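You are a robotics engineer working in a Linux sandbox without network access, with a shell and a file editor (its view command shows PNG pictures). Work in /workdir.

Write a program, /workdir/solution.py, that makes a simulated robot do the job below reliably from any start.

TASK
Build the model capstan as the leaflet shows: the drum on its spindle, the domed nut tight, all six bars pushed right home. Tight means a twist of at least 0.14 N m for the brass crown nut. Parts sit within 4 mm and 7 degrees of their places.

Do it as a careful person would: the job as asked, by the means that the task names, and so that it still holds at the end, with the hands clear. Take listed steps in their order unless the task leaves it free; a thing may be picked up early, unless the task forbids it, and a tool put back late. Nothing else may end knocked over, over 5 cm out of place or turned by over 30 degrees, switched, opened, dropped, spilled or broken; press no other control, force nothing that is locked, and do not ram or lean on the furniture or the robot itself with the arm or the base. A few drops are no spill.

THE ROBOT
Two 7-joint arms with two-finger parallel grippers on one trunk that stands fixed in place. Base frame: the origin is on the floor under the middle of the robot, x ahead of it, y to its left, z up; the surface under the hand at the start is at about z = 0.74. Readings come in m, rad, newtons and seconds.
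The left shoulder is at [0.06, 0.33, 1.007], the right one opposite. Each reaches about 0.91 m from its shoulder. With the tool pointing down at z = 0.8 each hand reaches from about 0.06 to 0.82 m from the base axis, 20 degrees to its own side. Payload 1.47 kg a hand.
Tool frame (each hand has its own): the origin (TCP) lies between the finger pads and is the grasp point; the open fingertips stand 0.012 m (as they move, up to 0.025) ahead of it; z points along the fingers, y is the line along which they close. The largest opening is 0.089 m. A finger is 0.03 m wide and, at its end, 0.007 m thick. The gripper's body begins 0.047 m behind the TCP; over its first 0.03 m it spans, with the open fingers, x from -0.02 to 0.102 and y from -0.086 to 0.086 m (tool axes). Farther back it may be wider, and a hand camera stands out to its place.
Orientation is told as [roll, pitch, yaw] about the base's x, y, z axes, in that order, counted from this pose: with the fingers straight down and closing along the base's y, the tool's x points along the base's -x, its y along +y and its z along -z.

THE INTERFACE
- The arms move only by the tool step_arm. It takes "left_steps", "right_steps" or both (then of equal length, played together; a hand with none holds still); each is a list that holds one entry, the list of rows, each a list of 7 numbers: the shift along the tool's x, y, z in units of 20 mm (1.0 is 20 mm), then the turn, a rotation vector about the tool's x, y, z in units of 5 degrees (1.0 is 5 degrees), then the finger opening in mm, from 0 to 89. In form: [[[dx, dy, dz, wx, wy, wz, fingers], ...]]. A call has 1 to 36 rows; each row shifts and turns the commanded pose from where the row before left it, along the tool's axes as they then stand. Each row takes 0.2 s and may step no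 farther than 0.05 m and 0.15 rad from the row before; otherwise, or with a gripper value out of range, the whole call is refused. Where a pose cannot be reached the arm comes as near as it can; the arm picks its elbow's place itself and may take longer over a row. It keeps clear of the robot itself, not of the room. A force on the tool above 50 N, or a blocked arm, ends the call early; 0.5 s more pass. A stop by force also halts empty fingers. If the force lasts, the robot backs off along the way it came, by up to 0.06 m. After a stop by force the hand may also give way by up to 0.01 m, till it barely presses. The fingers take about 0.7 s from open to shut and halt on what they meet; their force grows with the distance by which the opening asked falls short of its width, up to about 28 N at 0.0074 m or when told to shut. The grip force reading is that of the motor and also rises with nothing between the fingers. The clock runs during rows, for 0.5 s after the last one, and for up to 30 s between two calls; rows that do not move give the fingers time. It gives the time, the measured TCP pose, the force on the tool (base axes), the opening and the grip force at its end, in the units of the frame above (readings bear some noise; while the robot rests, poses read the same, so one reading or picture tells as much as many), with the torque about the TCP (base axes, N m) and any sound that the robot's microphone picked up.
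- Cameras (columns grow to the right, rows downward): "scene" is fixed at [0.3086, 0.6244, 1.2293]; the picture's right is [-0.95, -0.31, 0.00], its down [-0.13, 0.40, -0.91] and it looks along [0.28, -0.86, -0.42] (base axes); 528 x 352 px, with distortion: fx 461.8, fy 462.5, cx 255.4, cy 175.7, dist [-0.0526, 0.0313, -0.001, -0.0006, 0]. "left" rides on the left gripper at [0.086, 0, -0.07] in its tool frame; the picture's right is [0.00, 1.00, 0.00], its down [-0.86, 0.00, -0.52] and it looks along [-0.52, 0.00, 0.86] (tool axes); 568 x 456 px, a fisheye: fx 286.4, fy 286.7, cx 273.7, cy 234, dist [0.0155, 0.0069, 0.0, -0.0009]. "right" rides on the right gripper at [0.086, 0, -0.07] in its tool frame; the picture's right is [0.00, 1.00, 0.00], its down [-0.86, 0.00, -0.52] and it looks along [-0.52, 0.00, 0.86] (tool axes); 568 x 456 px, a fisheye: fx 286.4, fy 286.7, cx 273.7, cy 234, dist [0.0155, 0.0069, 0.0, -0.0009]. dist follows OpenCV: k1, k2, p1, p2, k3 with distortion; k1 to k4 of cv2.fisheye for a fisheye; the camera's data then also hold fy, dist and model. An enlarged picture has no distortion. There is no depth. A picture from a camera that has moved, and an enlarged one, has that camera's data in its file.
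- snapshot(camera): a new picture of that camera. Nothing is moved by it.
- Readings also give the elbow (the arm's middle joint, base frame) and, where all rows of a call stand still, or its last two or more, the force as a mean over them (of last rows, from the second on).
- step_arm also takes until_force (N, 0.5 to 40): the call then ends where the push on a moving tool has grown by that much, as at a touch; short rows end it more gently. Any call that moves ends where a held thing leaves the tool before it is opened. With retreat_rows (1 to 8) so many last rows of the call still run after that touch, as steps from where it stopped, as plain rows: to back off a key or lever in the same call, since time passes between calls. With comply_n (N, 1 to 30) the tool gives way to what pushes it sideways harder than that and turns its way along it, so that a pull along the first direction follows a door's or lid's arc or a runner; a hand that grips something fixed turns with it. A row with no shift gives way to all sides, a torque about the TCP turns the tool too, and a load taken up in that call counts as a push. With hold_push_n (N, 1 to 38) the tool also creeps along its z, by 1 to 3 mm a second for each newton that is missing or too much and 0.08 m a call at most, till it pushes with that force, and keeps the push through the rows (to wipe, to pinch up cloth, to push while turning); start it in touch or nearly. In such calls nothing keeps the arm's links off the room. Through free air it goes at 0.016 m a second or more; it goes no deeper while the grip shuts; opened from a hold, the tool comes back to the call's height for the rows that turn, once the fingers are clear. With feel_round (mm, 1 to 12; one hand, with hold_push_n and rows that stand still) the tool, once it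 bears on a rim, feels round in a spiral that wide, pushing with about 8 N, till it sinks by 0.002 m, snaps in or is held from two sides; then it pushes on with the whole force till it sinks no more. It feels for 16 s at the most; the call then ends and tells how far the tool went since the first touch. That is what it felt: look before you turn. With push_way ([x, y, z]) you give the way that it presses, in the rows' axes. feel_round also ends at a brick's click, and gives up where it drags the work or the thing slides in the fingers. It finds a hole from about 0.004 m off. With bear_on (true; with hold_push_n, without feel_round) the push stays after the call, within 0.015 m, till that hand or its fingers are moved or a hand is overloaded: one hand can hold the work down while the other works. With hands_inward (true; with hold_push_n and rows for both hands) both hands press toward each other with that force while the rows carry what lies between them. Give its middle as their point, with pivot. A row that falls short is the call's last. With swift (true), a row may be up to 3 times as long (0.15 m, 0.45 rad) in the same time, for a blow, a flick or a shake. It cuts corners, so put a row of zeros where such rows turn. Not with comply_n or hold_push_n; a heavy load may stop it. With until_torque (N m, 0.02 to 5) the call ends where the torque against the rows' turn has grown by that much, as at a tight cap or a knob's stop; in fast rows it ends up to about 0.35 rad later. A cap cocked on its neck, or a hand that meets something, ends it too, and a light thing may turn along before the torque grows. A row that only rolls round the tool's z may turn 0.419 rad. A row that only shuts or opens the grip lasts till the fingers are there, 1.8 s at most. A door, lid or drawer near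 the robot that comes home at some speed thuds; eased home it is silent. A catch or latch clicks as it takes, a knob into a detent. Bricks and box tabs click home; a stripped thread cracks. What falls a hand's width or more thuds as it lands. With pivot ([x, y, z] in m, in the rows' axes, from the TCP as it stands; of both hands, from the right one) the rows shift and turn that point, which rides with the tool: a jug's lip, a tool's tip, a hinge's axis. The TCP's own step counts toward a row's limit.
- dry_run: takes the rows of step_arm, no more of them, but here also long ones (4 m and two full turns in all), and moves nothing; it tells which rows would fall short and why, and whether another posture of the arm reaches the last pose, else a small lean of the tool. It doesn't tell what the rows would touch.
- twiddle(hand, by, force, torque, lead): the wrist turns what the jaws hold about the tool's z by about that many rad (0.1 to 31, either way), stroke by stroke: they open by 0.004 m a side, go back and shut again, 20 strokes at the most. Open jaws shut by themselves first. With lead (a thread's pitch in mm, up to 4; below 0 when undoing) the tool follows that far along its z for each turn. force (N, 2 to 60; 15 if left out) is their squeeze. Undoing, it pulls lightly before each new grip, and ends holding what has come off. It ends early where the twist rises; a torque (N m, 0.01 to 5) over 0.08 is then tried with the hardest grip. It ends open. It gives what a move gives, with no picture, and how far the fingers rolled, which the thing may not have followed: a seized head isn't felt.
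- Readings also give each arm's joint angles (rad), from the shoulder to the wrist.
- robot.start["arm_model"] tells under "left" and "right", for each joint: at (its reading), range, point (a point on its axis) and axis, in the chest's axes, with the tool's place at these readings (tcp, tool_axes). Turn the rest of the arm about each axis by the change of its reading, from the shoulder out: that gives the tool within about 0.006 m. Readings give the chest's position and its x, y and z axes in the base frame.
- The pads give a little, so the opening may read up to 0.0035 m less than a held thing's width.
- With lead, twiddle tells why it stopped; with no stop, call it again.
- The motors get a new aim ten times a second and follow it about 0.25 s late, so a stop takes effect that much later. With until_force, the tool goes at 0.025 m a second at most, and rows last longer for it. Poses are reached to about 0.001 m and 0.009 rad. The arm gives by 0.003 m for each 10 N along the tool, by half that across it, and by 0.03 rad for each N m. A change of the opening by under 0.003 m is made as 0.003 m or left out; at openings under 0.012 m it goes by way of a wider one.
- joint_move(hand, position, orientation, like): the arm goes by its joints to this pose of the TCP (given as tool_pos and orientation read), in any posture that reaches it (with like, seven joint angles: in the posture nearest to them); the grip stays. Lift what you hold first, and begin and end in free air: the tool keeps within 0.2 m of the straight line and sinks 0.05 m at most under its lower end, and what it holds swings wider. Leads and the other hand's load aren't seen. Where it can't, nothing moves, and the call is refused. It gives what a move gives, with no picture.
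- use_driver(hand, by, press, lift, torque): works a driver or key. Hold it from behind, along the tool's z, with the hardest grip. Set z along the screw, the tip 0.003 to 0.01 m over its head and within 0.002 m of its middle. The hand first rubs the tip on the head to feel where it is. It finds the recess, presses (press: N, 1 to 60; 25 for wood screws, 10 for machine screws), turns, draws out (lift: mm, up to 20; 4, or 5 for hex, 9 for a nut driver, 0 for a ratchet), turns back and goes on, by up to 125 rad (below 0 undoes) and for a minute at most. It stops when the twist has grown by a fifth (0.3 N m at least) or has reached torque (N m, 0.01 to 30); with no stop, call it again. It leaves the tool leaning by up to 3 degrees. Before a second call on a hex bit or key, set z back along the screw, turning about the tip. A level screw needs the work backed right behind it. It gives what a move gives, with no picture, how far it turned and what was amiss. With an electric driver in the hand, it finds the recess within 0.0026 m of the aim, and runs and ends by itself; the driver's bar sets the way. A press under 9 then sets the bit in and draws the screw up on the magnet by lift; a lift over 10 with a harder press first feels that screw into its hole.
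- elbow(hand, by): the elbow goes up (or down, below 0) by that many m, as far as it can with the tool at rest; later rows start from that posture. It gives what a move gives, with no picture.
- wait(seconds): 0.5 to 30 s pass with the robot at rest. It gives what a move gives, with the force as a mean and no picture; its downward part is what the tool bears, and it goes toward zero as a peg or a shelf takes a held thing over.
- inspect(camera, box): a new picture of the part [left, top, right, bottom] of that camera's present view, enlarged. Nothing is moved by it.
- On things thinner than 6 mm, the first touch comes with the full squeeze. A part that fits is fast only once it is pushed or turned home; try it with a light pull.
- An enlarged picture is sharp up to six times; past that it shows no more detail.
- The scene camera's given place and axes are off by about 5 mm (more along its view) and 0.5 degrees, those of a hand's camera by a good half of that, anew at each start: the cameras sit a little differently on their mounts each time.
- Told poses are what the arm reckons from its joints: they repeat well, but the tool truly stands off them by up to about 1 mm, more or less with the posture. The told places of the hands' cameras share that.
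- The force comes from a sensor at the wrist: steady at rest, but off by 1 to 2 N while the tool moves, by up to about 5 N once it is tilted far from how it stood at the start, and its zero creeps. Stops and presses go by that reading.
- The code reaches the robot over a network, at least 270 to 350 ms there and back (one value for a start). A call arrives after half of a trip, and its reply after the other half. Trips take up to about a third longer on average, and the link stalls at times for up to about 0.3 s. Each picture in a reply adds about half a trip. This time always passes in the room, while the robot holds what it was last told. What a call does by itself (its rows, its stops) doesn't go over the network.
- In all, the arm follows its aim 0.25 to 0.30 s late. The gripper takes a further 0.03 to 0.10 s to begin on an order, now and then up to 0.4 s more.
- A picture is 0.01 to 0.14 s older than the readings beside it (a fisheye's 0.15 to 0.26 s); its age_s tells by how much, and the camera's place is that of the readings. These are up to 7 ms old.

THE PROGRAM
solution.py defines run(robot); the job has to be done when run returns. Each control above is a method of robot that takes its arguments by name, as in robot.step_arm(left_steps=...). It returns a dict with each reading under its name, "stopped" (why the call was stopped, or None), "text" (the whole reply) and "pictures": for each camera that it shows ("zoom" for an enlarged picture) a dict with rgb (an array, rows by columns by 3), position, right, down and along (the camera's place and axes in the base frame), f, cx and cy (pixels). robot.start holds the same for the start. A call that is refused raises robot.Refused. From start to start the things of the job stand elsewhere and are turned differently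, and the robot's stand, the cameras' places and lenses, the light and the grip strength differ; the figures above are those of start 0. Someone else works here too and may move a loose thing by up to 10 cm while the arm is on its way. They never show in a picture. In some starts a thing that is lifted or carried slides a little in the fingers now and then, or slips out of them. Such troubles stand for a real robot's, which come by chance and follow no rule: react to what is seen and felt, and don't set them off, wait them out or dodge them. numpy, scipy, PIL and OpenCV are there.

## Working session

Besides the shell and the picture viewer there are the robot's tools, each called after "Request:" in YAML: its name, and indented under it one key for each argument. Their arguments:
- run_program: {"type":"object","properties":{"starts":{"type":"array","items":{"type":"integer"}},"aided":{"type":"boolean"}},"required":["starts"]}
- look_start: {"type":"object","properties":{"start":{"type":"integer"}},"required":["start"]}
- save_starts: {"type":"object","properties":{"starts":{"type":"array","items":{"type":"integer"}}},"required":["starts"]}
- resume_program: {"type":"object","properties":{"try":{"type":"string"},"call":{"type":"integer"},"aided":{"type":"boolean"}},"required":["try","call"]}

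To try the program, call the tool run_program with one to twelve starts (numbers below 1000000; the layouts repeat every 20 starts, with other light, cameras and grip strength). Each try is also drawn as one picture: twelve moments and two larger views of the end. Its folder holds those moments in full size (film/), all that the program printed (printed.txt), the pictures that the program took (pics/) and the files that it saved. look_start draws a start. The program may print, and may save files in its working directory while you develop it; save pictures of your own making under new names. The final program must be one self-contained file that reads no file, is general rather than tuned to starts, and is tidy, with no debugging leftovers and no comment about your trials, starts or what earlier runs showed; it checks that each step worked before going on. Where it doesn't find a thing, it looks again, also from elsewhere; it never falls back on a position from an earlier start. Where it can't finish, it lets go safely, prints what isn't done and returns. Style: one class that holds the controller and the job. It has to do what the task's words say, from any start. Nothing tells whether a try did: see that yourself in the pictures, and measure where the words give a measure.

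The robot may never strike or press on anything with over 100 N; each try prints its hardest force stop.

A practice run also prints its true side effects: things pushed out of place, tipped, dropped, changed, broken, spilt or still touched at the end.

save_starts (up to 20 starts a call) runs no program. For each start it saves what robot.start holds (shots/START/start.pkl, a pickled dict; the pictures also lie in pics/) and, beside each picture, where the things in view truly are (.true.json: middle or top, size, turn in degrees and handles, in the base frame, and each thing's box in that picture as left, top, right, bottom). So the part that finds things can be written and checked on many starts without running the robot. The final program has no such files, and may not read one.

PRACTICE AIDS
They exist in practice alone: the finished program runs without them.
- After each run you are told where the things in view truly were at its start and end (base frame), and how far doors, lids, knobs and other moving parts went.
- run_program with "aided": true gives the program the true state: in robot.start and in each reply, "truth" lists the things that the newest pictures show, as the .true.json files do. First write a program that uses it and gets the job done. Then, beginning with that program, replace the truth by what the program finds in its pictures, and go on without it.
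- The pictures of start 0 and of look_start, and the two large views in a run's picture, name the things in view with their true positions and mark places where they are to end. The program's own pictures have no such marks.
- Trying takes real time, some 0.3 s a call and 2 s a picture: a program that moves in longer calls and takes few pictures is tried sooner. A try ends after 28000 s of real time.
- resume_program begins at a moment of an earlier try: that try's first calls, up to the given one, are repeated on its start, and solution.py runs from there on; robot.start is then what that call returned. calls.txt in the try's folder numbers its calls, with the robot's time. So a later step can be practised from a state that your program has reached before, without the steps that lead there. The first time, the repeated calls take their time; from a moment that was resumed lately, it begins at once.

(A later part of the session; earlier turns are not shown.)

```bash
cd /workdir; sed -n 1,420p dev/ctl.py
```

```text
"""Builds the model capstan: drum on the spindle, crown nut tight, six bars pushed home.

The left hand mounts the drum; the right hand does the nut and the bars, and turns the drum by
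each new bar to bring the next socket round. Parts are found by colour in the hand cameras' wide
pictures and then measured, on the table and in the fingers, by fitting their outlines to enlarged
pictures. A pose is a pair (position, axes) in the base frame; lengths are in m, angles in rad.
"""
import cv2
import numpy as np
from scipy.spatial.transform import Rotation

LEFT, RIGHT = "left", "right"
UP = np.array([0.0, 0.0, 1.0])
LEVEL = np.eye(3)
FINGERS_DOWN = np.diag([-1.0, 1.0, -1.0])
LIGHT, RED, YELLOW = np.eye(3)  # the channels of a view's colour maps
WOOD = YELLOW + 0.3 * LIGHT

SHOULDER = {LEFT: np.array([0.06, 0.33, 1.007]), RIGHT: np.array([0.06, -0.33, 1.007])}
ARM = 0.712  # from the shoulder to the wrist, nearly stretched
REACH = 0.703  # on the level, at the capstan's height, with the fingers straight down
POSTURE = {LEFT: [0.6, 0, 0, 1.9, 0, 1.2, -2.3], RIGHT: [0, 0, 0, 1.8, 0, 1.3, 1.5]}
WOUND = 0.5  # the most that the upper arm may roll out of that posture; thrice that with a full hand
LOOKOUTS = {  # x, y and yaw of the hand for wide pictures
    LEFT: [(0.48, 0.06, 0.2), (0.58, 0.10, 1.0), (0.36, 0.16, 0.2), (0.50, -0.05, 0.3)],
    RIGHT: [(0.55, -0.32, 1.57), (0.45, -0.10, 1.57), (0.40, -0.25, 0.6), (0.62, -0.15, 1.9),
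            (0.42, -0.42, 1.2)],
}
PARKING = {LEFT: (0.34, 0.36, 0.7), RIGHT: (0.55, -0.32, 1.57)}
LEAST_SWING = 0.35  # the least yaw of a hand from its arm's direction
WRIST = 0.24  # from the TCP back to the wrist
CLEAR = 0.90  # an empty hand at this height passes over everything on the table
HIGH = 1.0  # height of the hands at lookouts and when parked

TABLE = 0.74
DECK, DECK_HALF = TABLE + 0.025, 0.085
DISC_RADIUS = 0.0348
SEAT = TABLE + 0.029  # top of the black disc that the drum stands on
SPINDLE_TIP = TABLE + 0.116
DRUM_RADIUS, DRUM_HEIGHT = 0.0286, 0.076
DRUM_TOP = SEAT + DRUM_HEIGHT
SOCKET = SEAT + 0.0632  # height of the sockets' middles
SOCKET_MOUTH = 0.0277  # from the drum's axis
NUT_TIGHT = DRUM_TOP + 0.001  # underside of the nut when it is run down
NUT_TWIST = 0.22
BAR_HALF = 0.055
BAR_HOME = 0.066  # from the drum's axis to the middle of a bar that is right home
BAR_WIDTH, NUT_WIDTH = 0.01, 0.026
BAR_OPENING = 20  # of the fingers, in mm, on their way down to a loose bar
FALLEN_TILT = 1.535  # of a drum that lies on its head's and its foot's rims
DROOP = 0.052  # how far a bar sags in its socket
SIXTH = np.pi / 3
PIVOT = 0.02  # from the drum's axis to the point about which a bar sags and swings
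CREPT, LOOSE = 0.002, 0.0035  # a bar this far out is pushed home once more, or for as long as it takes
ASKEW = 0.0014  # a bar this far aside is set straight

# How far a guessed pose may be off: three shifts and three turns, in the thing's own axes.
STANDING = (0.01, 0.01, 0.0003, 0, 0, 0)
STANDING_ROUGHLY = (0.01, 0.01, 0.005, 0, 0, 0)
IN_SOCKET = (0.005, 0.003, 0, 0, 0, 0.2)
LYING = (0.01, 0.01, 0.006, 0, 0.01, 0.1)
LEANING = (0.01, 0.01, 0.002, 0.1, 0.1, 0.1)
FALLEN = (0.003, 0.01, 0.01, 0.3, 0, 0)
CAMERA_PLAY = (0.004, 0.004, 0.004, 0.002, 0.002, 0.002)

MAP_STEP = 0.002
MAP = np.stack(np.meshgrid(np.arange(0.16, 0.90, MAP_STEP), np.arange(-0.58, 0.40, MAP_STEP), [0.0],
                           indexing="ij"), -1)[:, :, 0]


def turn(vector):
    return Rotation.from_rotvec(vector).as_matrix()


def turn_between(first, second):
    """The rotation vector, in the first axes, that leads to the second axes."""
    return Rotation.from_matrix(first.T @ second).as_rotvec()


def tool_axes(yaw, pitch=0.0, roll=0.0):
    return Rotation.from_euler("xyz", [roll, pitch, yaw]).as_matrix() @ FINGERS_DOWN


def heading(angle):
    return np.array([np.cos(angle), np.sin(angle), 0.0])


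def bearing(vector):
    return np.arctan2(vector[1], vector[0])


def span(vector):
    return np.hypot(vector[0], vector[1])


def at(point, z):
    return np.array([point[0], point[1], z])


def wrap(angle, period=2 * np.pi):
    return (angle + period / 2) % period - period / 2


def among(angle, sockets):
    return any(abs(wrap(angle - other)) < SIXTH / 2 for other in sockets)


def ramp(value, low, high):
    return np.clip((value - low) / (high - low), 0, 1)


def ring(radius, z, angles):
    return np.column_stack([radius * np.cos(angles), radius * np.sin(angles), np.full(len(angles), z)])


def compose(outer, inner):
    return outer[0] + outer[1] @ inner[0], outer[1] @ inner[1]


def invert(pose):
    return -pose[1].T @ pose[0], pose[1].T


def apart(first, second):
    """How far two poses are from each other, with a turn counted at a finger's length."""
    return max(np.linalg.norm(first[0] - second[0]), 0.06 * np.linalg.norm(turn_between(first[1], second[1])))


class CapstanBuilder:
    """The controller and the job. A step that goes wrong raises RuntimeError and is tried again."""

    def __init__(self, robot):
        self.robot = robot
        self.now = dict(robot.start)
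        self.aim = {hand: self.pose(hand) for hand in SHOULDER}
        self.opening = {hand: 89.0 for hand in SHOULDER}
        self.mount_error = {hand: np.zeros(6) for hand in SHOULDER}
        self.calibrated = set()
        self.lens = {hand: self.as_view(hand, robot.start["pictures"][hand]) for hand in SHOULDER}
        self.in_hand = {}  # the pose of what a hand holds, in its tool frame
        self.picked_at = {}
        self.hanging = {hand: 0.0 for hand in SHOULDER}  # how far a held thing hangs below the fingertips
        self.axis = None  # the middle of the disc's top
        self.planks = None  # the direction of the deck's seams, which the bars are lined up with
        self.stand = None  # where the drum first stood
        self.failed = []  # the poses of the hands at picks that failed
        self.radius = DRUM_RADIUS  # of the capstan as far as it is built
        self.nut_stopped = False
        self.pushed = []  # the angles of the bars that were pushed home since the drum last turned
        self.straightened = []  # and of those that were set straight since then

    # ---------------------------------------------------------------- pictures

    def as_view(self, hand, picture):
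        """A picture as maps of log brightness, redness and yellowness, with its camera."""
        rgb = np.log(cv2.GaussianBlur(picture["rgb"].astype(np.float32), (0, 0), 0.7) + 8)
        view = {
            "maps": np.dstack([rgb.mean(2), rgb[..., 0] - rgb[..., 1], rgb[..., 1] - rgb[..., 2]]),
            "eye": np.array(picture["position"]),
            "axes": np.column_stack([picture[name] for name in ("right", "down", "along")]),
            "focus": np.array([picture["f"], picture.get("fy", picture["f"])]),
            "middle": np.array([picture["cx"], picture["cy"]]),
            "fisheye": picture["dist"] if picture.get("model") == "fisheye" else None,
            "tool": self.pose(hand),
        }
        return self.remounted(view, self.mount_error[hand])

    @staticmethod
    def remounted(view, error):
        """The view with its camera shifted and turned on the hand by these six numbers."""
        axes = view["tool"][1]
        return {**view, "eye": view["eye"] + axes @ error[:3], "axes": turn(axes @ error[3:]) @ view["axes"]}

    @staticmethod
    def project(view, points):
        local = (points - view["eye"]) @ view["axes"]
        if view["fisheye"] is None:
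            scale = 1 / np.maximum(local[..., 2], 1e-4)
        else:
            radius = np.hypot(local[..., 0], local[..., 1]) + 1e-12
            angle = np.arctan2(radius, local[..., 2])
            scale = angle * np.polyval([*view["fisheye"][::-1], 1], angle ** 2) / radius
        return view["middle"] + view["focus"] * local[..., :2] * scale[..., None]

    @staticmethod
    def within(view, pixels):
        return np.all((pixels > 3) & (pixels < np.array(view["maps"].shape[1::-1]) - 4), axis=-1)

    @staticmethod
    def in_line(view, point, z):
        """The place at this height that is seen in line with a point."""
        ray = point - view["eye"]
        return view["eye"] + ray * (z - view["eye"][2]) / ray[2]

    @staticmethod
    def sample(maps, pixels):
        grid = pixels.astype(np.float32).reshape(len(pixels), -1, 2)
        values = cv2.remap(maps, grid, None, cv2.INTER_LINEAR, borderMode=cv2.BORDER_REPLICATE)
        return values.reshape(pixels.shape[:-1] + (3,))

    def look(self, hand):
        return self.as_view(hand, self.read(self.robot.snapshot(camera=hand))["pictures"][hand])

    def zoom(self, hand, outline, pose, margin=0.012):
        """An enlarged picture of the thing that is expected at this pose."""
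        lens = self.lens[hand]
        place, axes = compose(compose(lens["tool"], invert(self.pose(hand))), pose)
        points = outline(axes.T @ (lens["eye"] - place))[0] @ axes.T + place
        pixels = self.project(lens, points[:, None] + margin * np.vstack([LEVEL, -LEVEL])).reshape(-1, 2)
        size = np.array(lens["maps"].shape[1::-1])
        side = int(np.clip(np.ptp(pixels, axis=0).max(), 95, size.min()))
        corner = np.clip((pixels.min(0) + pixels.max(0) - side) / 2, 0, size - side).astype(int)
        reply = self.robot.inspect(camera=hand, box=[*corner.tolist(), *(corner + side).tolist()])
        return self.as_view(hand, self.read(reply)["pictures"]["zoom"])

    # ---------------------------------------------------------------- outlines
    # Given the eye's place in a part's own frame, an outline lists points on the part's visible
    # edges, a second point just along each edge, and the colour that is stronger on its left.

    @staticmethod
    def rim(eye, radius, z, colour, share=0.9):
        """The side of a circle round the z axis that faces the eye."""
        half = share * np.arccos(min(1.0, radius / max(span(eye), 1e-6)))
        angles = bearing(eye) + np.linspace(-half, half, 36)
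        return np.array([ring(radius, z, angles), ring(radius, z, angles + 0.01), np.tile(colour, (36, 1))])

    @staticmethod
    def silhouette(eye, corners, colour, count):
        """The border of the convex body with these corners."""
        rays = corners - eye
        ahead = rays.mean(0) / np.linalg.norm(rays.mean(0))
        right = np.cross(ahead, LEVEL[np.argmin(np.abs(ahead))])
        flat = rays @ np.column_stack([right, np.cross(ahead, right)]) / (rays @ ahead)[:, None]
        order = cv2.convexHull((1000 * flat).astype(np.float32), clockwise=True, returnPoints=False).ravel()
        order = np.append(order, order[0])
        way = np.append(0, np.cumsum(np.linalg.norm(np.diff(flat[order], axis=0), axis=1)))
        stops = (np.arange(count) + 0.5) / count
        points = [np.column_stack([np.interp(stops + step, way / way[-1], c) for c in corners[order].T])
                  for step in (0, 1e-4)]
        return np.array([*points, np.tile(colour, (count, 1))])

    def turned(self, eye, profile, colour, count=80):
        """The border of a convex body with this profile (radius, z) round the z axis."""
        angles = np.arange(48) * np.pi / 24
        return self.silhouette(eye, np.vstack([ring(*level, angles) for level in profile]), colour, count)

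    def top_outline(self, eye):
        """The red top of the drum, which is all that shows from straight above."""
        return self.turned(eye, [(0.0289, 0.0731), (0.0253, DRUM_HEIGHT)], RED)

    def band_outline(self, eye):
        return np.hstack([self.rim(eye, DRUM_RADIUS, z, side * YELLOW)
                          for z, side in ((0.0526, 1), (0.0580, -1), (0.0678, 1), (0.0728, -1))])

    def head_outline(self, eye):
        top = self.top_outline(eye)
        return np.hstack([self.band_outline(eye), top[:, top[0, :, :2] @ eye[:2] < 0]])

    def drum_outline(self, eye):
        return np.hstack([self.head_outline(eye), self.rim(eye, 0.0268, 0, -LIGHT)])

    def capstan_outline(self, eye):
        """The drum's head over the disc, as they stand when the drum is seated."""
        return np.hstack([self.head_outline(eye), self.rim(eye, DISC_RADIUS, DECK - SEAT, -LIGHT, 1.0)])

    def fallen_outline(self, eye):
        """The drum from any side: its bands, and the borders of head, flanks and foot."""
        head = self.turned(eye, [(DRUM_RADIUS, 0.051), (0.0289, 0.0731), (0.0253, DRUM_HEIGHT)], RED + YELLOW)
        body = self.turned(eye, [(0.0258, 0.006), (0.019, 0.05)], RED, 240)
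        foot = self.turned(eye, [(0.0268, 0), (0.0268, 0.006)], -LIGHT - RED, 40)
        flanks = body[:, (body[0, :, 2] > 0.007) & (body[0, :, 2] < 0.04)]
        return np.hstack([self.band_outline(eye), head[:, head[0, :, 2] > 0.0512], flanks, foot])

    def disc_outline(self, eye):
        return self.turned(eye, [(DISC_RADIUS, DECK - SEAT), (DISC_RADIUS, 0)], -LIGHT)

    def nut_outline(self, eye):
        dome = [(0.0131 * np.cos(a), 0.0084 + 0.0096 * np.sin(a)) for a in np.linspace(0, np.pi / 2, 10)]
        border = self.turned(eye, [(0.013, 0), *dome], YELLOW)
        border[2, border[0, :, 2] > 0.004] -= 0.5 * LIGHT
        return border

    def dome_outline(self, eye):
        """The nut on the spindle, where its knurl mirrors the drum and only the dome stands out."""
        border = self.nut_outline(eye)
        border[2] = YELLOW - RED
        return border[:, border[0, :, 2] > 0.004]

    def bar_outline(self, eye):
        """Where a bar's end face shows, that is redder than the table, if not brighter."""
        signs = np.array([(x, y, z) for x in (-1, 1) for y in (-1, 1) for z in (-1, 1)])
        corners = np.vstack([signs * (BAR_HALF - 0.002, 0.005, 0.005), signs * (BAR_HALF, 0.0039, 0.0038)])
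        border = self.silhouette(eye, corners, WOOD, 120)
        along = np.abs(border[0, :, 0])
        border[2, (along > BAR_HALF - 0.001) & (border[0, :, 2] < 0)] = 1.5 * RED + 0.5 * YELLOW
        ends = border[:, along > BAR_HALF - 0.0021]
        return np.hstack([border, ends, ends])

    def bar_end_outline(self, eye):
        """The outer half of a bar."""
        border = self.bar_outline(eye)
        return border[:, border[0, :, 0] < 0]

    def bar_tip_outline(self, eye):
        """The inner half of the held bar, whose tip is seen against the drum."""
        border = self.bar_outline(eye)
        tip = border[0, :, 0] > BAR_HALF - 0.0021
        border[2, tip] = 0.3 * LIGHT - 0.5 * RED
        return np.hstack([border[:, border[0, :, 0] > 0], border[:, tip]])

    # ---------------------------------------------------------------- fitting

    def lay(self, view, outline, pose):
        """The outline's points in the picture, with pixel, normal and colour; none if most are outside."""
        place, axes = pose
        points, onward, colours = outline(axes.T @ (view["eye"] - place))
        pixels = self.project(view, points @ axes.T + place)
        along = self.project(view, onward @ axes.T + place) - pixels
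        normals = along[:, ::-1] * (1, -1) / (np.linalg.norm(along, axis=1)[:, None] + 1e-12)
        seen = self.within(view, pixels)
        seen &= seen.mean() > 0.5
        return points[seen], pixels[seen], normals[seen], colours[seen]

    def best_shift(self, view, pixels, normals, colours, reach):
        """The shift of a whole outline, within so many pixels, that meets the most edges."""
        step = max(2.0, reach / 14)
        maps = cv2.GaussianBlur(view["maps"], (0, 0), 0.6 * step)
        steps = np.arange(-int(reach / step), int(reach / step) + 1) * step
        shifts = np.stack(np.meshgrid(steps, steps), -1).reshape(-1, 2)
        left, right = [self.sample(maps, (pixels + side * step * normals)[:, None] + shifts) for side in (1, -1)]
        score = np.clip(np.einsum("nsc,nc->ns", left - right, colours), -0.1, 0.4).mean(0)
        return shifts[np.argmax(score - 0.02 * (shifts ** 2).sum(1) / reach ** 2)]

    def nearest_edges(self, view, pixels, normals, colours, reach):
        """For each point, the distance along its normal to the likeliest edge, and that edge's weight."""
        steps = np.arange(-reach - 4.0, reach + 5)
        lines = pixels[:, None] + steps[:, None] * normals[:, None]
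        sideways = (normals[:, ::-1] * (2, -2))[:, None]
        values = sum(self.sample(view["maps"], lines + side * sideways) for side in (-1, 0, 1)) / 3
        kernel = np.array([[-0.15, -0.4, -0.45, 0, 0.45, 0.4, 0.15]])
        slope = cv2.filter2D(np.einsum("nsc,nc->ns", values, colours), -1, kernel)[:, 3:-3]
        before, here, after, steps = slope[:, :-2], slope[:, 1:-1], slope[:, 2:], steps[4:-4]
        peaks = (here >= before) & (here > after) & (here > 0.05)
        best = np.arange(len(pixels)), np.argmax(peaks * np.abs(here) ** 0.5 * 0.5 ** (steps / reach) ** 2, 1)
        fine = 0.5 * (before - after)[best] / np.minimum((before - 2 * here + after)[best], -1e-6)
        return steps[best[1]] + np.clip(fine, -0.5, 0.5), peaks[best] * ramp(here[best], 0, 0.2)

    def fit(self, views, outline, pose, spread, search=0.012, mount_spread=(0,) * 6):
        """Fits an outline to pictures, from a guessed pose that may be off by about spread.

        An outline may be a tuple of pieces, which are sought separately. spread holds three shifts and
        three turns in the part's axes; mount_spread frees the camera's place on the hand too. Returns
        the pose, the share of the outline that lies on edges, and the camera's correction.
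        """
        pieces = outline if isinstance(outline, tuple) else (outline,)
        spread = np.array([*spread, *mount_spread], float)
        free = np.diag(spread)[spread > 0]

        def state(guess):
            change = guess @ free
            moved = [self.remounted(view, change[6:]) for view in views for _ in pieces]
            return compose(pose, (change[:3], turn(change[3:6]))), moved

        def misses(guess, marks):
            (place, axes), moved = state(guess)
            return np.concatenate([((self.project(view, points @ axes.T + place) - edges) * normals).sum(1)
                                   for view, (points, edges, normals) in zip(moved, marks)])

        guess, unit = np.zeros(len(free)), np.eye(len(free))
        for reach in (None, 10, 6, 4, 3):
            trial, moved = state(guess)
            marks, weights = [], []
            for view, piece in zip(moved, pieces * len(views)):
                points, pixels, normals, colours = self.lay(view, piece, trial)
                if len(points) < 20:
                    return pose, 0.0, np.zeros(6)
                if reach:
                    offsets, weight = self.nearest_edges(view, pixels, normals, colours, reach)
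                else:
                    wide = search * view["focus"][0] / np.linalg.norm(trial[0] - view["eye"])
                    offsets = normals @ self.best_shift(view, pixels, normals, colours, wide)
                    weight = np.full(len(points), 0.01)
                marks.append((points, pixels + offsets[:, None] * normals, normals))
                weights.append(weight)
            weights, miss = np.concatenate(weights), misses(guess, marks)
            slopes = np.column_stack([(misses(guess + 1e-3 * e, marks) - miss) / 1e-3 for e in unit])
            step = np.zeros(len(free))
            for scale in (reach or 1e4) / np.arange(1, 5):
                trust = slopes.T * weights / (1 + ((miss + slopes @ step) / scale) ** 2) ** 2 / 4
                step = np.linalg.solve(trust @ slopes + unit, -trust @ miss - guess)
            guess = guess + step
        share = np.mean(weights * (np.abs(miss + slopes @ step) < 2))
        return state(guess)[0], share, (guess @ free)[6:]

    def fit_tilted(self, view, outline, guess, spread, enough):
        """Fits an outline; till its share is enough, it also tries tilted guesses, which must do clearly better."""
        pose, share, _ = self.fit([view], outline, guess, spread)
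        for tilt in (0.12, -0.12, 0.25, -0.25):
            if share < enough and spread[4]:
                other, better, _ = self.fit([view], outline, (guess[0], guess[1] @ turn([0, tilt, 0])), spread)
                if better > share + 0.1:
                    pose, share = other, better
        return pose, share

    def socket_angle(self, view, axis):
        """The direction of the drum's sockets, modulo a sixth of a turn, and how plainly they show."""
        angles = bearing(view["eye"] - axis) + np.radians(np.arange(-70, 70, 0.25))
        wall = np.array([ring(SOCKET_MOUTH, SOCKET + z, angles) for z in np.linspace(-0.003, 0.003, 7)])
        light = self.sample(view["maps"], self.project(view, wall + at(axis, 0)))[..., 0].mean(0)
        rise = np.convolve(light, np.repeat([1, 0, -1], [8, 3, 8]) / 8, "same")
        rise[:10] = rise[-10:] = 0
        half = int(np.degrees(np.arcsin(0.0055 / SOCKET_MOUTH)) * 4)
        edges = np.clip(np.roll(rise, -half), 0, 0.8) ** 0.5 * np.clip(-np.roll(rise, half), 0, 0.8) ** 0.5
        edges[:half] = edges[-half:] = 0
        score = np.bincount(np.arange(len(angles)) % 240, edges)
        score = np.convolve(np.tile(score, 3), np.ones(5) / 5, "same")[240:480]
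        return angles[np.argmax(score)], score.max()

    # ---------------------------------------------------------------- finding
```

```bash
cd /workdir; sed -n 420,800p dev/ctl.py
```

```text
    def from_above(self, view, z):
        """A wide picture redrawn on the level z of the map, in colours relative to the table's."""
        pixels = self.project(view, MAP + z * UP)
        rays = (MAP + z * UP - view["eye"]) @ view["tool"][1]
        seen = self.within(view, pixels) & (rays[..., 2] > -0.45 * rays[..., 0])
        colours = self.sample(view["maps"], pixels)
        shown = colours[::4, ::4][seen[::4, ::4]]
        table = np.median(shown[shown[:, 0] >= np.median(shown[:, 0])], axis=0)
        return np.moveaxis((colours - table) * seen[..., None], -1, 0).astype(np.float32)

    @staticmethod
    def ring_mean(image, inner, outer):
        steps = np.arange(-int(outer / MAP_STEP), int(outer / MAP_STEP) + 1) * MAP_STEP
        radius = np.hypot(*np.meshgrid(steps, steps))
        kernel = ((radius >= inner) & (radius <= outer)).astype(np.float32)
        return cv2.filter2D(image, -1, kernel / kernel.sum(), borderType=cv2.BORDER_CONSTANT)

    @staticmethod
    def peaks(score, least, spacing, most):
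        """The map cells where a score peaks, best first."""
        score, cells = score.copy(), []
        while score.max() > least and len(cells) < most:
            cells.append(np.unravel_index(np.argmax(score), score.shape))
            score[np.linalg.norm(MAP - MAP[cells[-1]], axis=-1) < spacing] = least
        return cells

    def spot_base(self, view):
        """Places where a wooden deck surrounds something that is not wood."""
        light, red, yellow = self.from_above(view, SEAT)
        wood = ramp(yellow, 0.1, 0.22) * ramp(red, 0.5, 0.35) * ramp(light, -0.9, -0.6)
        score = (self.ring_mean(wood, 0.042, 0.08) - self.ring_mean(wood, 0, 0.03)
                 - 0.5 * self.ring_mean(wood, 0.12, 0.135))
        return [(at(MAP[cell], SEAT), LEVEL) for cell in self.peaks(score, 0.3, 0.06, 2)]

    def spot_drum(self, view, z):
        """Places of red patches at this height that are about as wide as the drum."""
        red = ramp(self.from_above(view, z)[1], 0.3, 0.5)
        score = self.ring_mean(red, 0, 0.026) - self.ring_mean(red, 0.033, 0.042)
        return [at(MAP[cell], TABLE) for cell in self.peaks(score, 0.3, 0.04, 3)]

    def spot_nut(self, view):
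        """Places of small round brass things."""
        _, red, yellow = self.from_above(view, TABLE + 0.009)
        brass = ramp(yellow - red, 0.15, 0.4) * ramp(yellow, 0.35, 0.6)
        score = self.ring_mean(brass, 0, 0.011) - self.ring_mean(brass, 0.019, 0.026)
        return [at(MAP[cell], TABLE) for cell in self.peaks(score, 0.25, 0.025, 5)]

    def spot_bars(self, view):
        """Poses of pale wooden strips of a bar's length and width."""
        z = TABLE + 0.017
        light, _, yellow = self.from_above(view, z)
        wood = np.clip(yellow, -0.05, 0.4) + 0.3 * np.clip(light, -0.6, 0.3)
        side = int(np.hypot(*wood.shape))
        best, yaw = np.zeros_like(wood), np.zeros_like(wood)
        for degrees in range(0, 180, 5):
            warp = cv2.getRotationMatrix2D((wood.shape[1] / 2, wood.shape[0] / 2), degrees, 1)
            warp[:, 2] += (side - np.array(wood.shape[::-1])) / 2
            piece = cv2.blur(cv2.warpAffine(wood, warp, (side, side)), (13, 3))
            ridge = piece - np.maximum(np.roll(piece, 6, 0), np.roll(piece, -6, 0))
            parts = [np.roll(ridge, shift, 1) for shift in (-20, -7, 7, 20)]
            beyond = np.maximum(np.roll(ridge, 35, 1), np.roll(ridge, -35, 1)).clip(0)
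            score = (np.mean(parts, 0) + np.min(parts, 0) - beyond) / 2
            score = cv2.warpAffine(score, warp, wood.shape[::-1], flags=cv2.INTER_LINEAR | cv2.WARP_INVERSE_MAP)
            yaw[score > best] = np.radians(90 - degrees)
            best = np.maximum(best, score)
        return [(at(MAP[cell], z), turn(yaw[cell] * UP)) for cell in self.peaks(best, 0.1, 0.03, 10)]

    def footings(self, view, place, height):
        """Where a thing may stand that was spotted by a point at this height: on the drum, deck or table."""
        top, deck = [at(self.in_line(view, place + height * UP, z + height), z) for z in (DRUM_TOP, DECK)]
        options = [(top, span(top - self.axis) < DRUM_RADIUS), (deck, self.off_deck(deck) < 0), (place, True)]
        return [foot for foot, borne in options if borne]

    def shine(self, view, nut):
        """How much the brightest spot on a nut outshines the rest: the crown nut is the polished one."""
        steps = np.linspace(-0.007, 0.007, 15)
        patch = np.stack([*np.meshgrid(steps, steps), np.full((15, 15), 0.011)], -1)
        light = self.sample(view["maps"], self.project(view, nut + patch))[..., 0]
        return np.percentile(light, 99) - np.median(light)

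    def has_ends(self, view, bar):
        """Whether a strip is seen to end where a bar does: the bar rest's rails are as wide, but run on."""
        lengths = np.outer((-1, 1), BAR_HALF + np.linspace(0.008, 0.02, 5)).ravel()
        beyond = np.array([[(x, y, 0) for x in lengths] for y in (-0.012, 0, 0.012)])
        pixels = self.project(view, bar[0] + beyond @ bar[1].T)
        left, middle, right = self.sample(view["maps"], pixels) @ WOOD
        ridge = np.median((middle - (left + right) / 2).reshape(2, -1), axis=1)
        return self.within(view, pixels).all() and ridge.max() < 0.07

    def find_base(self, hand, view):
        for guess in self.spot_base(view):
            close = self.zoom(hand, self.capstan_outline, guess, 0.025)
            for outline in (self.capstan_outline, self.disc_outline):
                pose, share, _ = self.fit([close], outline, guess, STANDING_ROUGHLY, 0.025)
                if share > 0.55:
                    return at(pose[0], SEAT), LEVEL
        return None

    def find_drum(self, hand, view):
        for place in self.spot_drum(view, TABLE + DRUM_HEIGHT):
            for foot in self.footings(view, place, DRUM_HEIGHT):
                close = self.zoom(hand, self.drum_outline, (foot, LEVEL), 0.02)
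                pose, share, _ = self.fit([close], self.drum_outline, (foot, LEVEL), STANDING_ROUGHLY, 0.02)
                if share > 0.45:
                    return at(pose[0], foot[2]), LEVEL
        for place in self.spot_drum(view, TABLE + 0.04):
            for yaw in np.arange(18) * np.pi / 9:
                middle = place + DRUM_RADIUS * UP, turn(yaw * UP) @ turn([0, FALLEN_TILT, 0])
                pose, share, _ = self.fit([view], self.fallen_outline, compose(middle, (-0.04 * UP, LEVEL)), FALLEN, 0.02)
                if share > 0.58:
                    return pose
        return None

    def find_nut(self, hand, view):
        for place in sorted(self.spot_nut(view), key=lambda place: -self.shine(view, place))[:3]:
            for foot in self.footings(view, place, 0.009):
                close = self.zoom(hand, self.nut_outline, (foot, LEVEL))
                pose, share, _ = self.fit([close], self.nut_outline, (foot, LEVEL), STANDING_ROUGHLY)
                if share > 0.6 and self.shine(close, pose[0]) > 0.55:
                    return at(pose[0], foot[2]), LEVEL
        return None

    def find_bar(self, hand, view):
        """The loose bar that shows best, of those where picks failed least often."""
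        found = []
        for guess in self.spot_bars(view):
            if span(self.in_line(view, guess[0], SOCKET) - self.axis) > BAR_HOME + 0.03:
                pose, share, _ = self.fit([view], self.bar_outline, guess, LYING)
                if share > 0.83 and TABLE < pose[0][2] < DECK + 0.012 and self.has_ends(view, pose):
                    found.append((share - sum(span(pose[0] - other[0]) < 0.025 for other in self.failed), pose))
        return max(found, key=lambda bar: bar[0])[1] if found else None

    def find(self, hand, name, finder):
        """Looks for a thing from where the hand is, then from one lookout after another."""
        for lookout in [None, *LOOKOUTS[hand]]:
            if lookout:
                self.travel(hand, (at(lookout, HIGH), tool_axes(lookout[2])))
            pose = finder(hand, self.look(hand))
            if pose is not None:
                return pose
        raise RuntimeError(f"the {name} is not in sight")

    def calibrate(self, hand, outline, pose):
        """Learns how the camera sits on the hand by looking at the drum from three sides."""
        if hand in self.calibrated:
            return pose
        views = []
        for swing in (0.6, 1.4, 2.2):
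            self.travel(hand, (pose[0] + 0.135 * UP, tool_axes(self.outward(hand, pose[0]) + swing)))
            views.append(self.zoom(hand, outline, pose, 0.02))
        pose, share, error = self.fit(views, outline, pose, (0.01, 0.01, 0, 0, 0, 0), 0.02, CAMERA_PLAY)
        if share < 0.6:
            raise RuntimeError("the drum is not where it was seen")
        self.mount_error[hand] = error
        self.calibrated.add(hand)
        return pose

    def sight_base(self, hand, outline, station):
        """Measures the base from the pose station(), following it if it has been moved."""
        for _ in range(5):
            self.travel(hand, station())
            if self.unwind(hand):
                self.travel(hand, station())
            view = self.zoom(hand, outline, (self.axis, LEVEL))
            (place, _), share, _ = self.fit([view], outline, (self.axis, LEVEL), STANDING)
            if share < 0.45 or hand not in self.calibrated:
                (place, _), share, _ = self.fit([view], outline, (self.axis, LEVEL), STANDING_ROUGHLY)
            if share < 0.45:
                self.axis = self.find(hand, "base", self.find_base)[0]
                continue
            self.axis, moved = at(place, SEAT), span(place - self.axis)
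            if moved < 0.008:
                return view
        raise RuntimeError("the base cannot be made out")

    def sight_held(self, hand, spread, least, *pieces):
        """Measures how a thing now sits in the fingers, by these pieces of its outline."""
        guess = self.held(hand)
        view = self.zoom(hand, lambda eye: np.hstack([piece(eye) for piece in pieces]), guess, 0.01)
        pose, share = self.fit_tilted(view, pieces, guess, spread, least + 0.15)
        if share < least:
            raise RuntimeError("it is not clear how the part sits in the fingers")
        self.in_hand[hand] = compose(invert(self.pose(hand)), pose)

    def view_deck(self, hand):
        return self.zoom(hand, lambda eye: self.turned(eye, [(0.125, SOCKET - SEAT)], RED), (self.axis, LEVEL))

    def plank_angle(self, view):
        """The direction of the seams in the deck."""
        steps = np.arange(-0.075, 0.075, 0.0005)
        patch = np.stack([*np.meshgrid(steps, steps), np.full((len(steps),) * 2, DECK - SEAT)], -1)
        light = self.sample(view["maps"], self.project(view, self.axis + patch))[..., 0]
        slope = cv2.Sobel(light, -1, 1, 0) + 1j * cv2.Sobel(light, -1, 0, 1)
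        radius = np.hypot(patch[..., 0], patch[..., 1])
        slope = slope[(radius > 0.05) & (radius < 0.075)]
        return np.angle(np.sum(slope ** 2 / (np.abs(slope) ** 2 + 0.3))) / 2 + np.pi / 2

    def survey_bars(self):
        """Looks down on the capstan. Lists each filled socket's angle, and how far out and aside its bar sits."""
        def station():
            yaw = self.outward(RIGHT, self.axis) + 1.65
            return at(self.axis + 0.06 * heading(yaw), 0.96), tool_axes(yaw, 0.3)

        self.sight_base(RIGHT, self.top_outline, station)
        view = self.view_deck(RIGHT)
        angles = np.radians(np.arange(0, 360, 0.5))
        spokes = np.array([ring(radius, SOCKET, angles) for radius in np.linspace(0.095, 0.115, 8)])
        wood = (self.sample(view["maps"], self.project(view, at(self.axis, 0) + spokes)) @ WOOD).mean(0)
        ridge = np.clip(wood - np.maximum(np.roll(wood, 11), np.roll(wood, -11)), 0, 0.3)
        score = sum(np.roll(ridge, shift) for shift in range(-4, 5)).reshape(6, -1).sum(0)
        seen = []
        for angle in angles[np.argmax(score)] + SIXTH * np.arange(6):
            guess = self.bar_pose(angle, BAR_HOME, DROOP)
            (place, axes), share, _ = self.fit([view], self.bar_end_outline, guess, IN_SOCKET, 0.008)
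            if share > 0.48 and abs(axes[:, 1] @ (place - self.axis)) < 0.004:
                seen.append((angle, place, axes[:, 0], share))
        if not seen:
            self.planks = self.plank_angle(view)
        lever = BAR_HOME - PIVOT if len(seen) == 6 else 0  # the bars' roots tell best, but only as a mean
        drum = np.angle(sum(share ** 4 * np.exp(6j * bearing(self.axis - place - lever * along))
                            for _, place, along, share in seen)) / 6
        bars = []
        for angle, place, _, share in seen:
            angle += wrap(drum - angle, SIXTH)
            inward, aside, _ = compose(invert(self.bar_pose(angle, BAR_HOME)), (place, LEVEL))[0]
            bars.append((angle, -inward if share > 0.85 else min(-inward, LOOSE), aside))
        return bars

    # ---------------------------------------------------------------- motion

    def read(self, reply):
        self.now.update(reply)
        return reply

    def pose(self, hand):
        roll, pitch, yaw = self.now[hand + "_orientation"]
        return np.array(self.now[hand + "_tool_pos"]), tool_axes(yaw, pitch, roll)

    def off_by(self, hand, pose):
        return apart(self.pose(hand), pose)

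    @staticmethod
    def outward(hand, point):
        return bearing(point - SHOULDER[hand])

    def reachable(self, hand, pose):
        """A pose of the hand, brought toward the shoulder if the arm is too short for it."""
        wrist = pose[0] - WRIST * pose[1][:, 2] - SHOULDER[hand]
        beyond = span(wrist) - np.sqrt(ARM ** 2 - wrist[2] ** 2)
        return pose[0] - max(0, beyond) * heading(bearing(wrist)), pose[1]

    def swing(self, hand, pose):
        """The hand's yaw from the arm's own direction. The wrist cannot pass through zero."""
        return (bearing(-pose[1][:, 0]) - self.outward(hand, pose[0])) % (2 * np.pi)

    def follow(self, hand, poses, **feel):
        """Steps through poses. Returns why a feeling move stopped, or None if it ran to its end."""
        for first in range(0, len(poses), 36):
            rows = []
            for pose in poses[first:first + 36]:
                shift, spin = compose(invert(self.aim[hand]), pose)
                rows.append([*(shift / 0.02).tolist(), *(np.degrees(turn_between(LEVEL, spin)) / 5).tolist(),
                             float(self.opening[hand])])
                self.aim[hand] = pose
            reply = self.read(self.robot.step_arm(**{hand + "_steps": [rows]}, **feel))
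            astray = self.off_by(hand, self.aim[hand]) > 0.004
            if reply["stopped"] or astray or "hold_push_n" in feel:
                self.aim[hand] = self.pose(hand)
            if hand in self.in_hand and self.now[hand + "_width"] < 0.004:
                del self.in_hand[hand]
                raise RuntimeError("the part slipped out of the fingers")
            if feel and (reply["stopped"] or "hold_push_n" in feel):
                return reply["stopped"]
            if reply["stopped"] or astray:
                raise RuntimeError(reply["stopped"] or f"the {hand} hand did not get where it was sent")
        return None

    @staticmethod
    def line(start, end, step, eased=True):
        spin = turn_between(start[1], end[1])
        count = int(max(np.linalg.norm(end[0] - start[0]) / step, np.linalg.norm(spin) / 0.09)) + 1
        shares = np.arange(1, count + 1) / count
        if eased:
            shares = (1 - np.cos(np.pi * shares)) / 2
        return [(start[0] + share * (end[0] - start[0]), start[1] @ turn(share * spin)) for share in shares]

    def go(self, hand, *way, step=0.012):
        way = [self.aim[hand], *way]
        self.follow(hand, [pose for leg in zip(way, way[1:]) for pose in self.line(*leg, step)] + way[-1:])

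    def settle(self, hand, pose):
        """Goes to a pose in free air and takes out what the arm is still off."""
        self.go(hand, pose)
        for _ in range(3):
            if self.off_by(hand, pose) > 0.00035:
                self.aim[hand] = self.pose(hand)
                self.go(hand, pose)

    def touch(self, hand, pose, force, step=0.004):
        """Moves toward a pose till something pushes back. Returns whether it did."""
        return bool(self.follow(hand, self.line(self.aim[hand], pose, step, eased=False), until_force=force))

    def travel(self, hand, pose):
        """Goes up, across on the robot's side of the table, away from the leaflets, and down."""
        start = self.aim[hand]
        clear = CLEAR + self.hanging[hand] * (hand in self.in_hand)
        ends = [at(end[0], max(end[0][2], clear)) for end in (start, pose)]
        near, far = sorted(ends, key=lambda end: end[0])
        corner = (near + far) / 2
        if span(far - near) > 0.12:
            corner = np.array([near[0], far[1], max(near[2], far[2])])
        before, after = [self.swing(hand, end) + self.outward(hand, end[0]) for end in (start, pose)]
        way = [(ends[0], start[1]), (corner, start[1] @ turn((before - after) / 2 * UP)), (ends[1], pose[1]), pose]
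        self.go(hand, *[self.reachable(hand, stop) for stop in way], step=0.018 if hand in self.in_hand else 0.028)

    def fingers(self, hand, opening):
        self.opening[hand] = opening
        self.follow(hand, [self.aim[hand]] * 3)
        return self.now[hand + "_width"]

    def park(self, hand):
        self.aim[hand] = self.pose(hand)
        self.travel(hand, (at(PARKING[hand], HIGH), tool_axes(PARKING[hand][2])))

    def take_posture(self, hand):
        """Brings an arm to its first lookout with the wrist wound the way that the job needs."""
        x, y, yaw = LOOKOUTS[hand][0]
        self.read(self.robot.joint_move(hand=hand, position=[x, y, HIGH], orientation=[0.0, 0.0, yaw],
                                        like=POSTURE[hand]))
        self.aim[hand] = self.pose(hand)
        return self.off_by(hand, (at((x, y), HIGH), tool_axes(yaw))) < 0.01

    def unwind(self, hand):
        """Takes the first posture again if the shoulder has wound round, which shifts the hand off its told pose."""
        if abs(self.now[hand + "_joint angles"][2]) < WOUND * (3 if hand in self.in_hand else 1):
            return False
        self.travel(hand, (at(LOOKOUTS[hand][0], HIGH), tool_axes(LOOKOUTS[hand][0][2])))
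        return self.take_posture(hand)

    # ---------------------------------------------------------------- handling

    def held(self, hand):
        return compose(self.pose(hand), self.in_hand[hand])

    def holding_at(self, hand, pose):
        """The pose of the hand that puts what it holds at this pose."""
        return compose(pose, invert(self.in_hand[hand]))

    def leaned(self, hand, place, axes):
        """A pose of the hand, with the wrist leaned toward the shoulder as far as reach demands."""
        beyond = span(place - WRIST * axes[:, 2] - SHOULDER[hand]) - REACH
        sideways = heading(self.outward(hand, place) - np.pi / 2)
        return place, turn(np.arcsin(np.clip(beyond / WRIST, 0, 0.7)) * sideways) @ axes

    def off_deck(self, points):
        """How far points lie outside the deck's square."""
        return np.abs((points - self.axis) @ turn(self.planks * UP))[..., :2].max(-1) - DECK_HALF

    def room(self, pose, opening):
        """How far the fingers and the gripper's body would be from the model."""
        half = opening / 2000
        fingers = [(x, side * (half + out), z) for x in (-0.015, 0, 0.015) for side in (-1, 1)
                   for out, z in ((0, 0.025), (0.008, 0.025), (0.015, 0), (0.035, -0.02), (0.042, -0.047))]
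        body = [(x, y, -0.047) for x in (-0.02, 0.02, 0.06, 0.105) for y in np.linspace(-0.05, 0.05, 5)]
        points = pose[0] + np.array(fingers + body) @ pose[1].T
        out, z = np.linalg.norm((points - self.axis)[:, :2], axis=1), points[:, 2]
        return np.min([np.maximum(self.off_deck(points), z - DECK), np.maximum(out - self.radius, z - SOCKET - 0.008),
                       np.maximum(out - DRUM_RADIUS, z - SPINDLE_TIP)])

    def hover(self, pose, opening, least):
        """A pose drawn back along the fingers, by at least so much, till the hand is clear of the model."""
        poses = [compose(pose, (-back * UP, LEVEL)) for back in np.arange(least, 0.17, 0.01)]
        return max(poses, key=lambda pose: min(self.room(pose, opening), 0.005))

    def times_failed(self, pose):
        return sum(apart(pose, other) < 0.007 for other in self.failed)

    def roomiest(self, grasps, opening):
        """Of the poses that failed least often, the first that leaves the hand room, or the most room."""
        return max(grasps, key=lambda pose: (-self.times_failed(pose), min(self.room(pose, opening), 0.015)))
```

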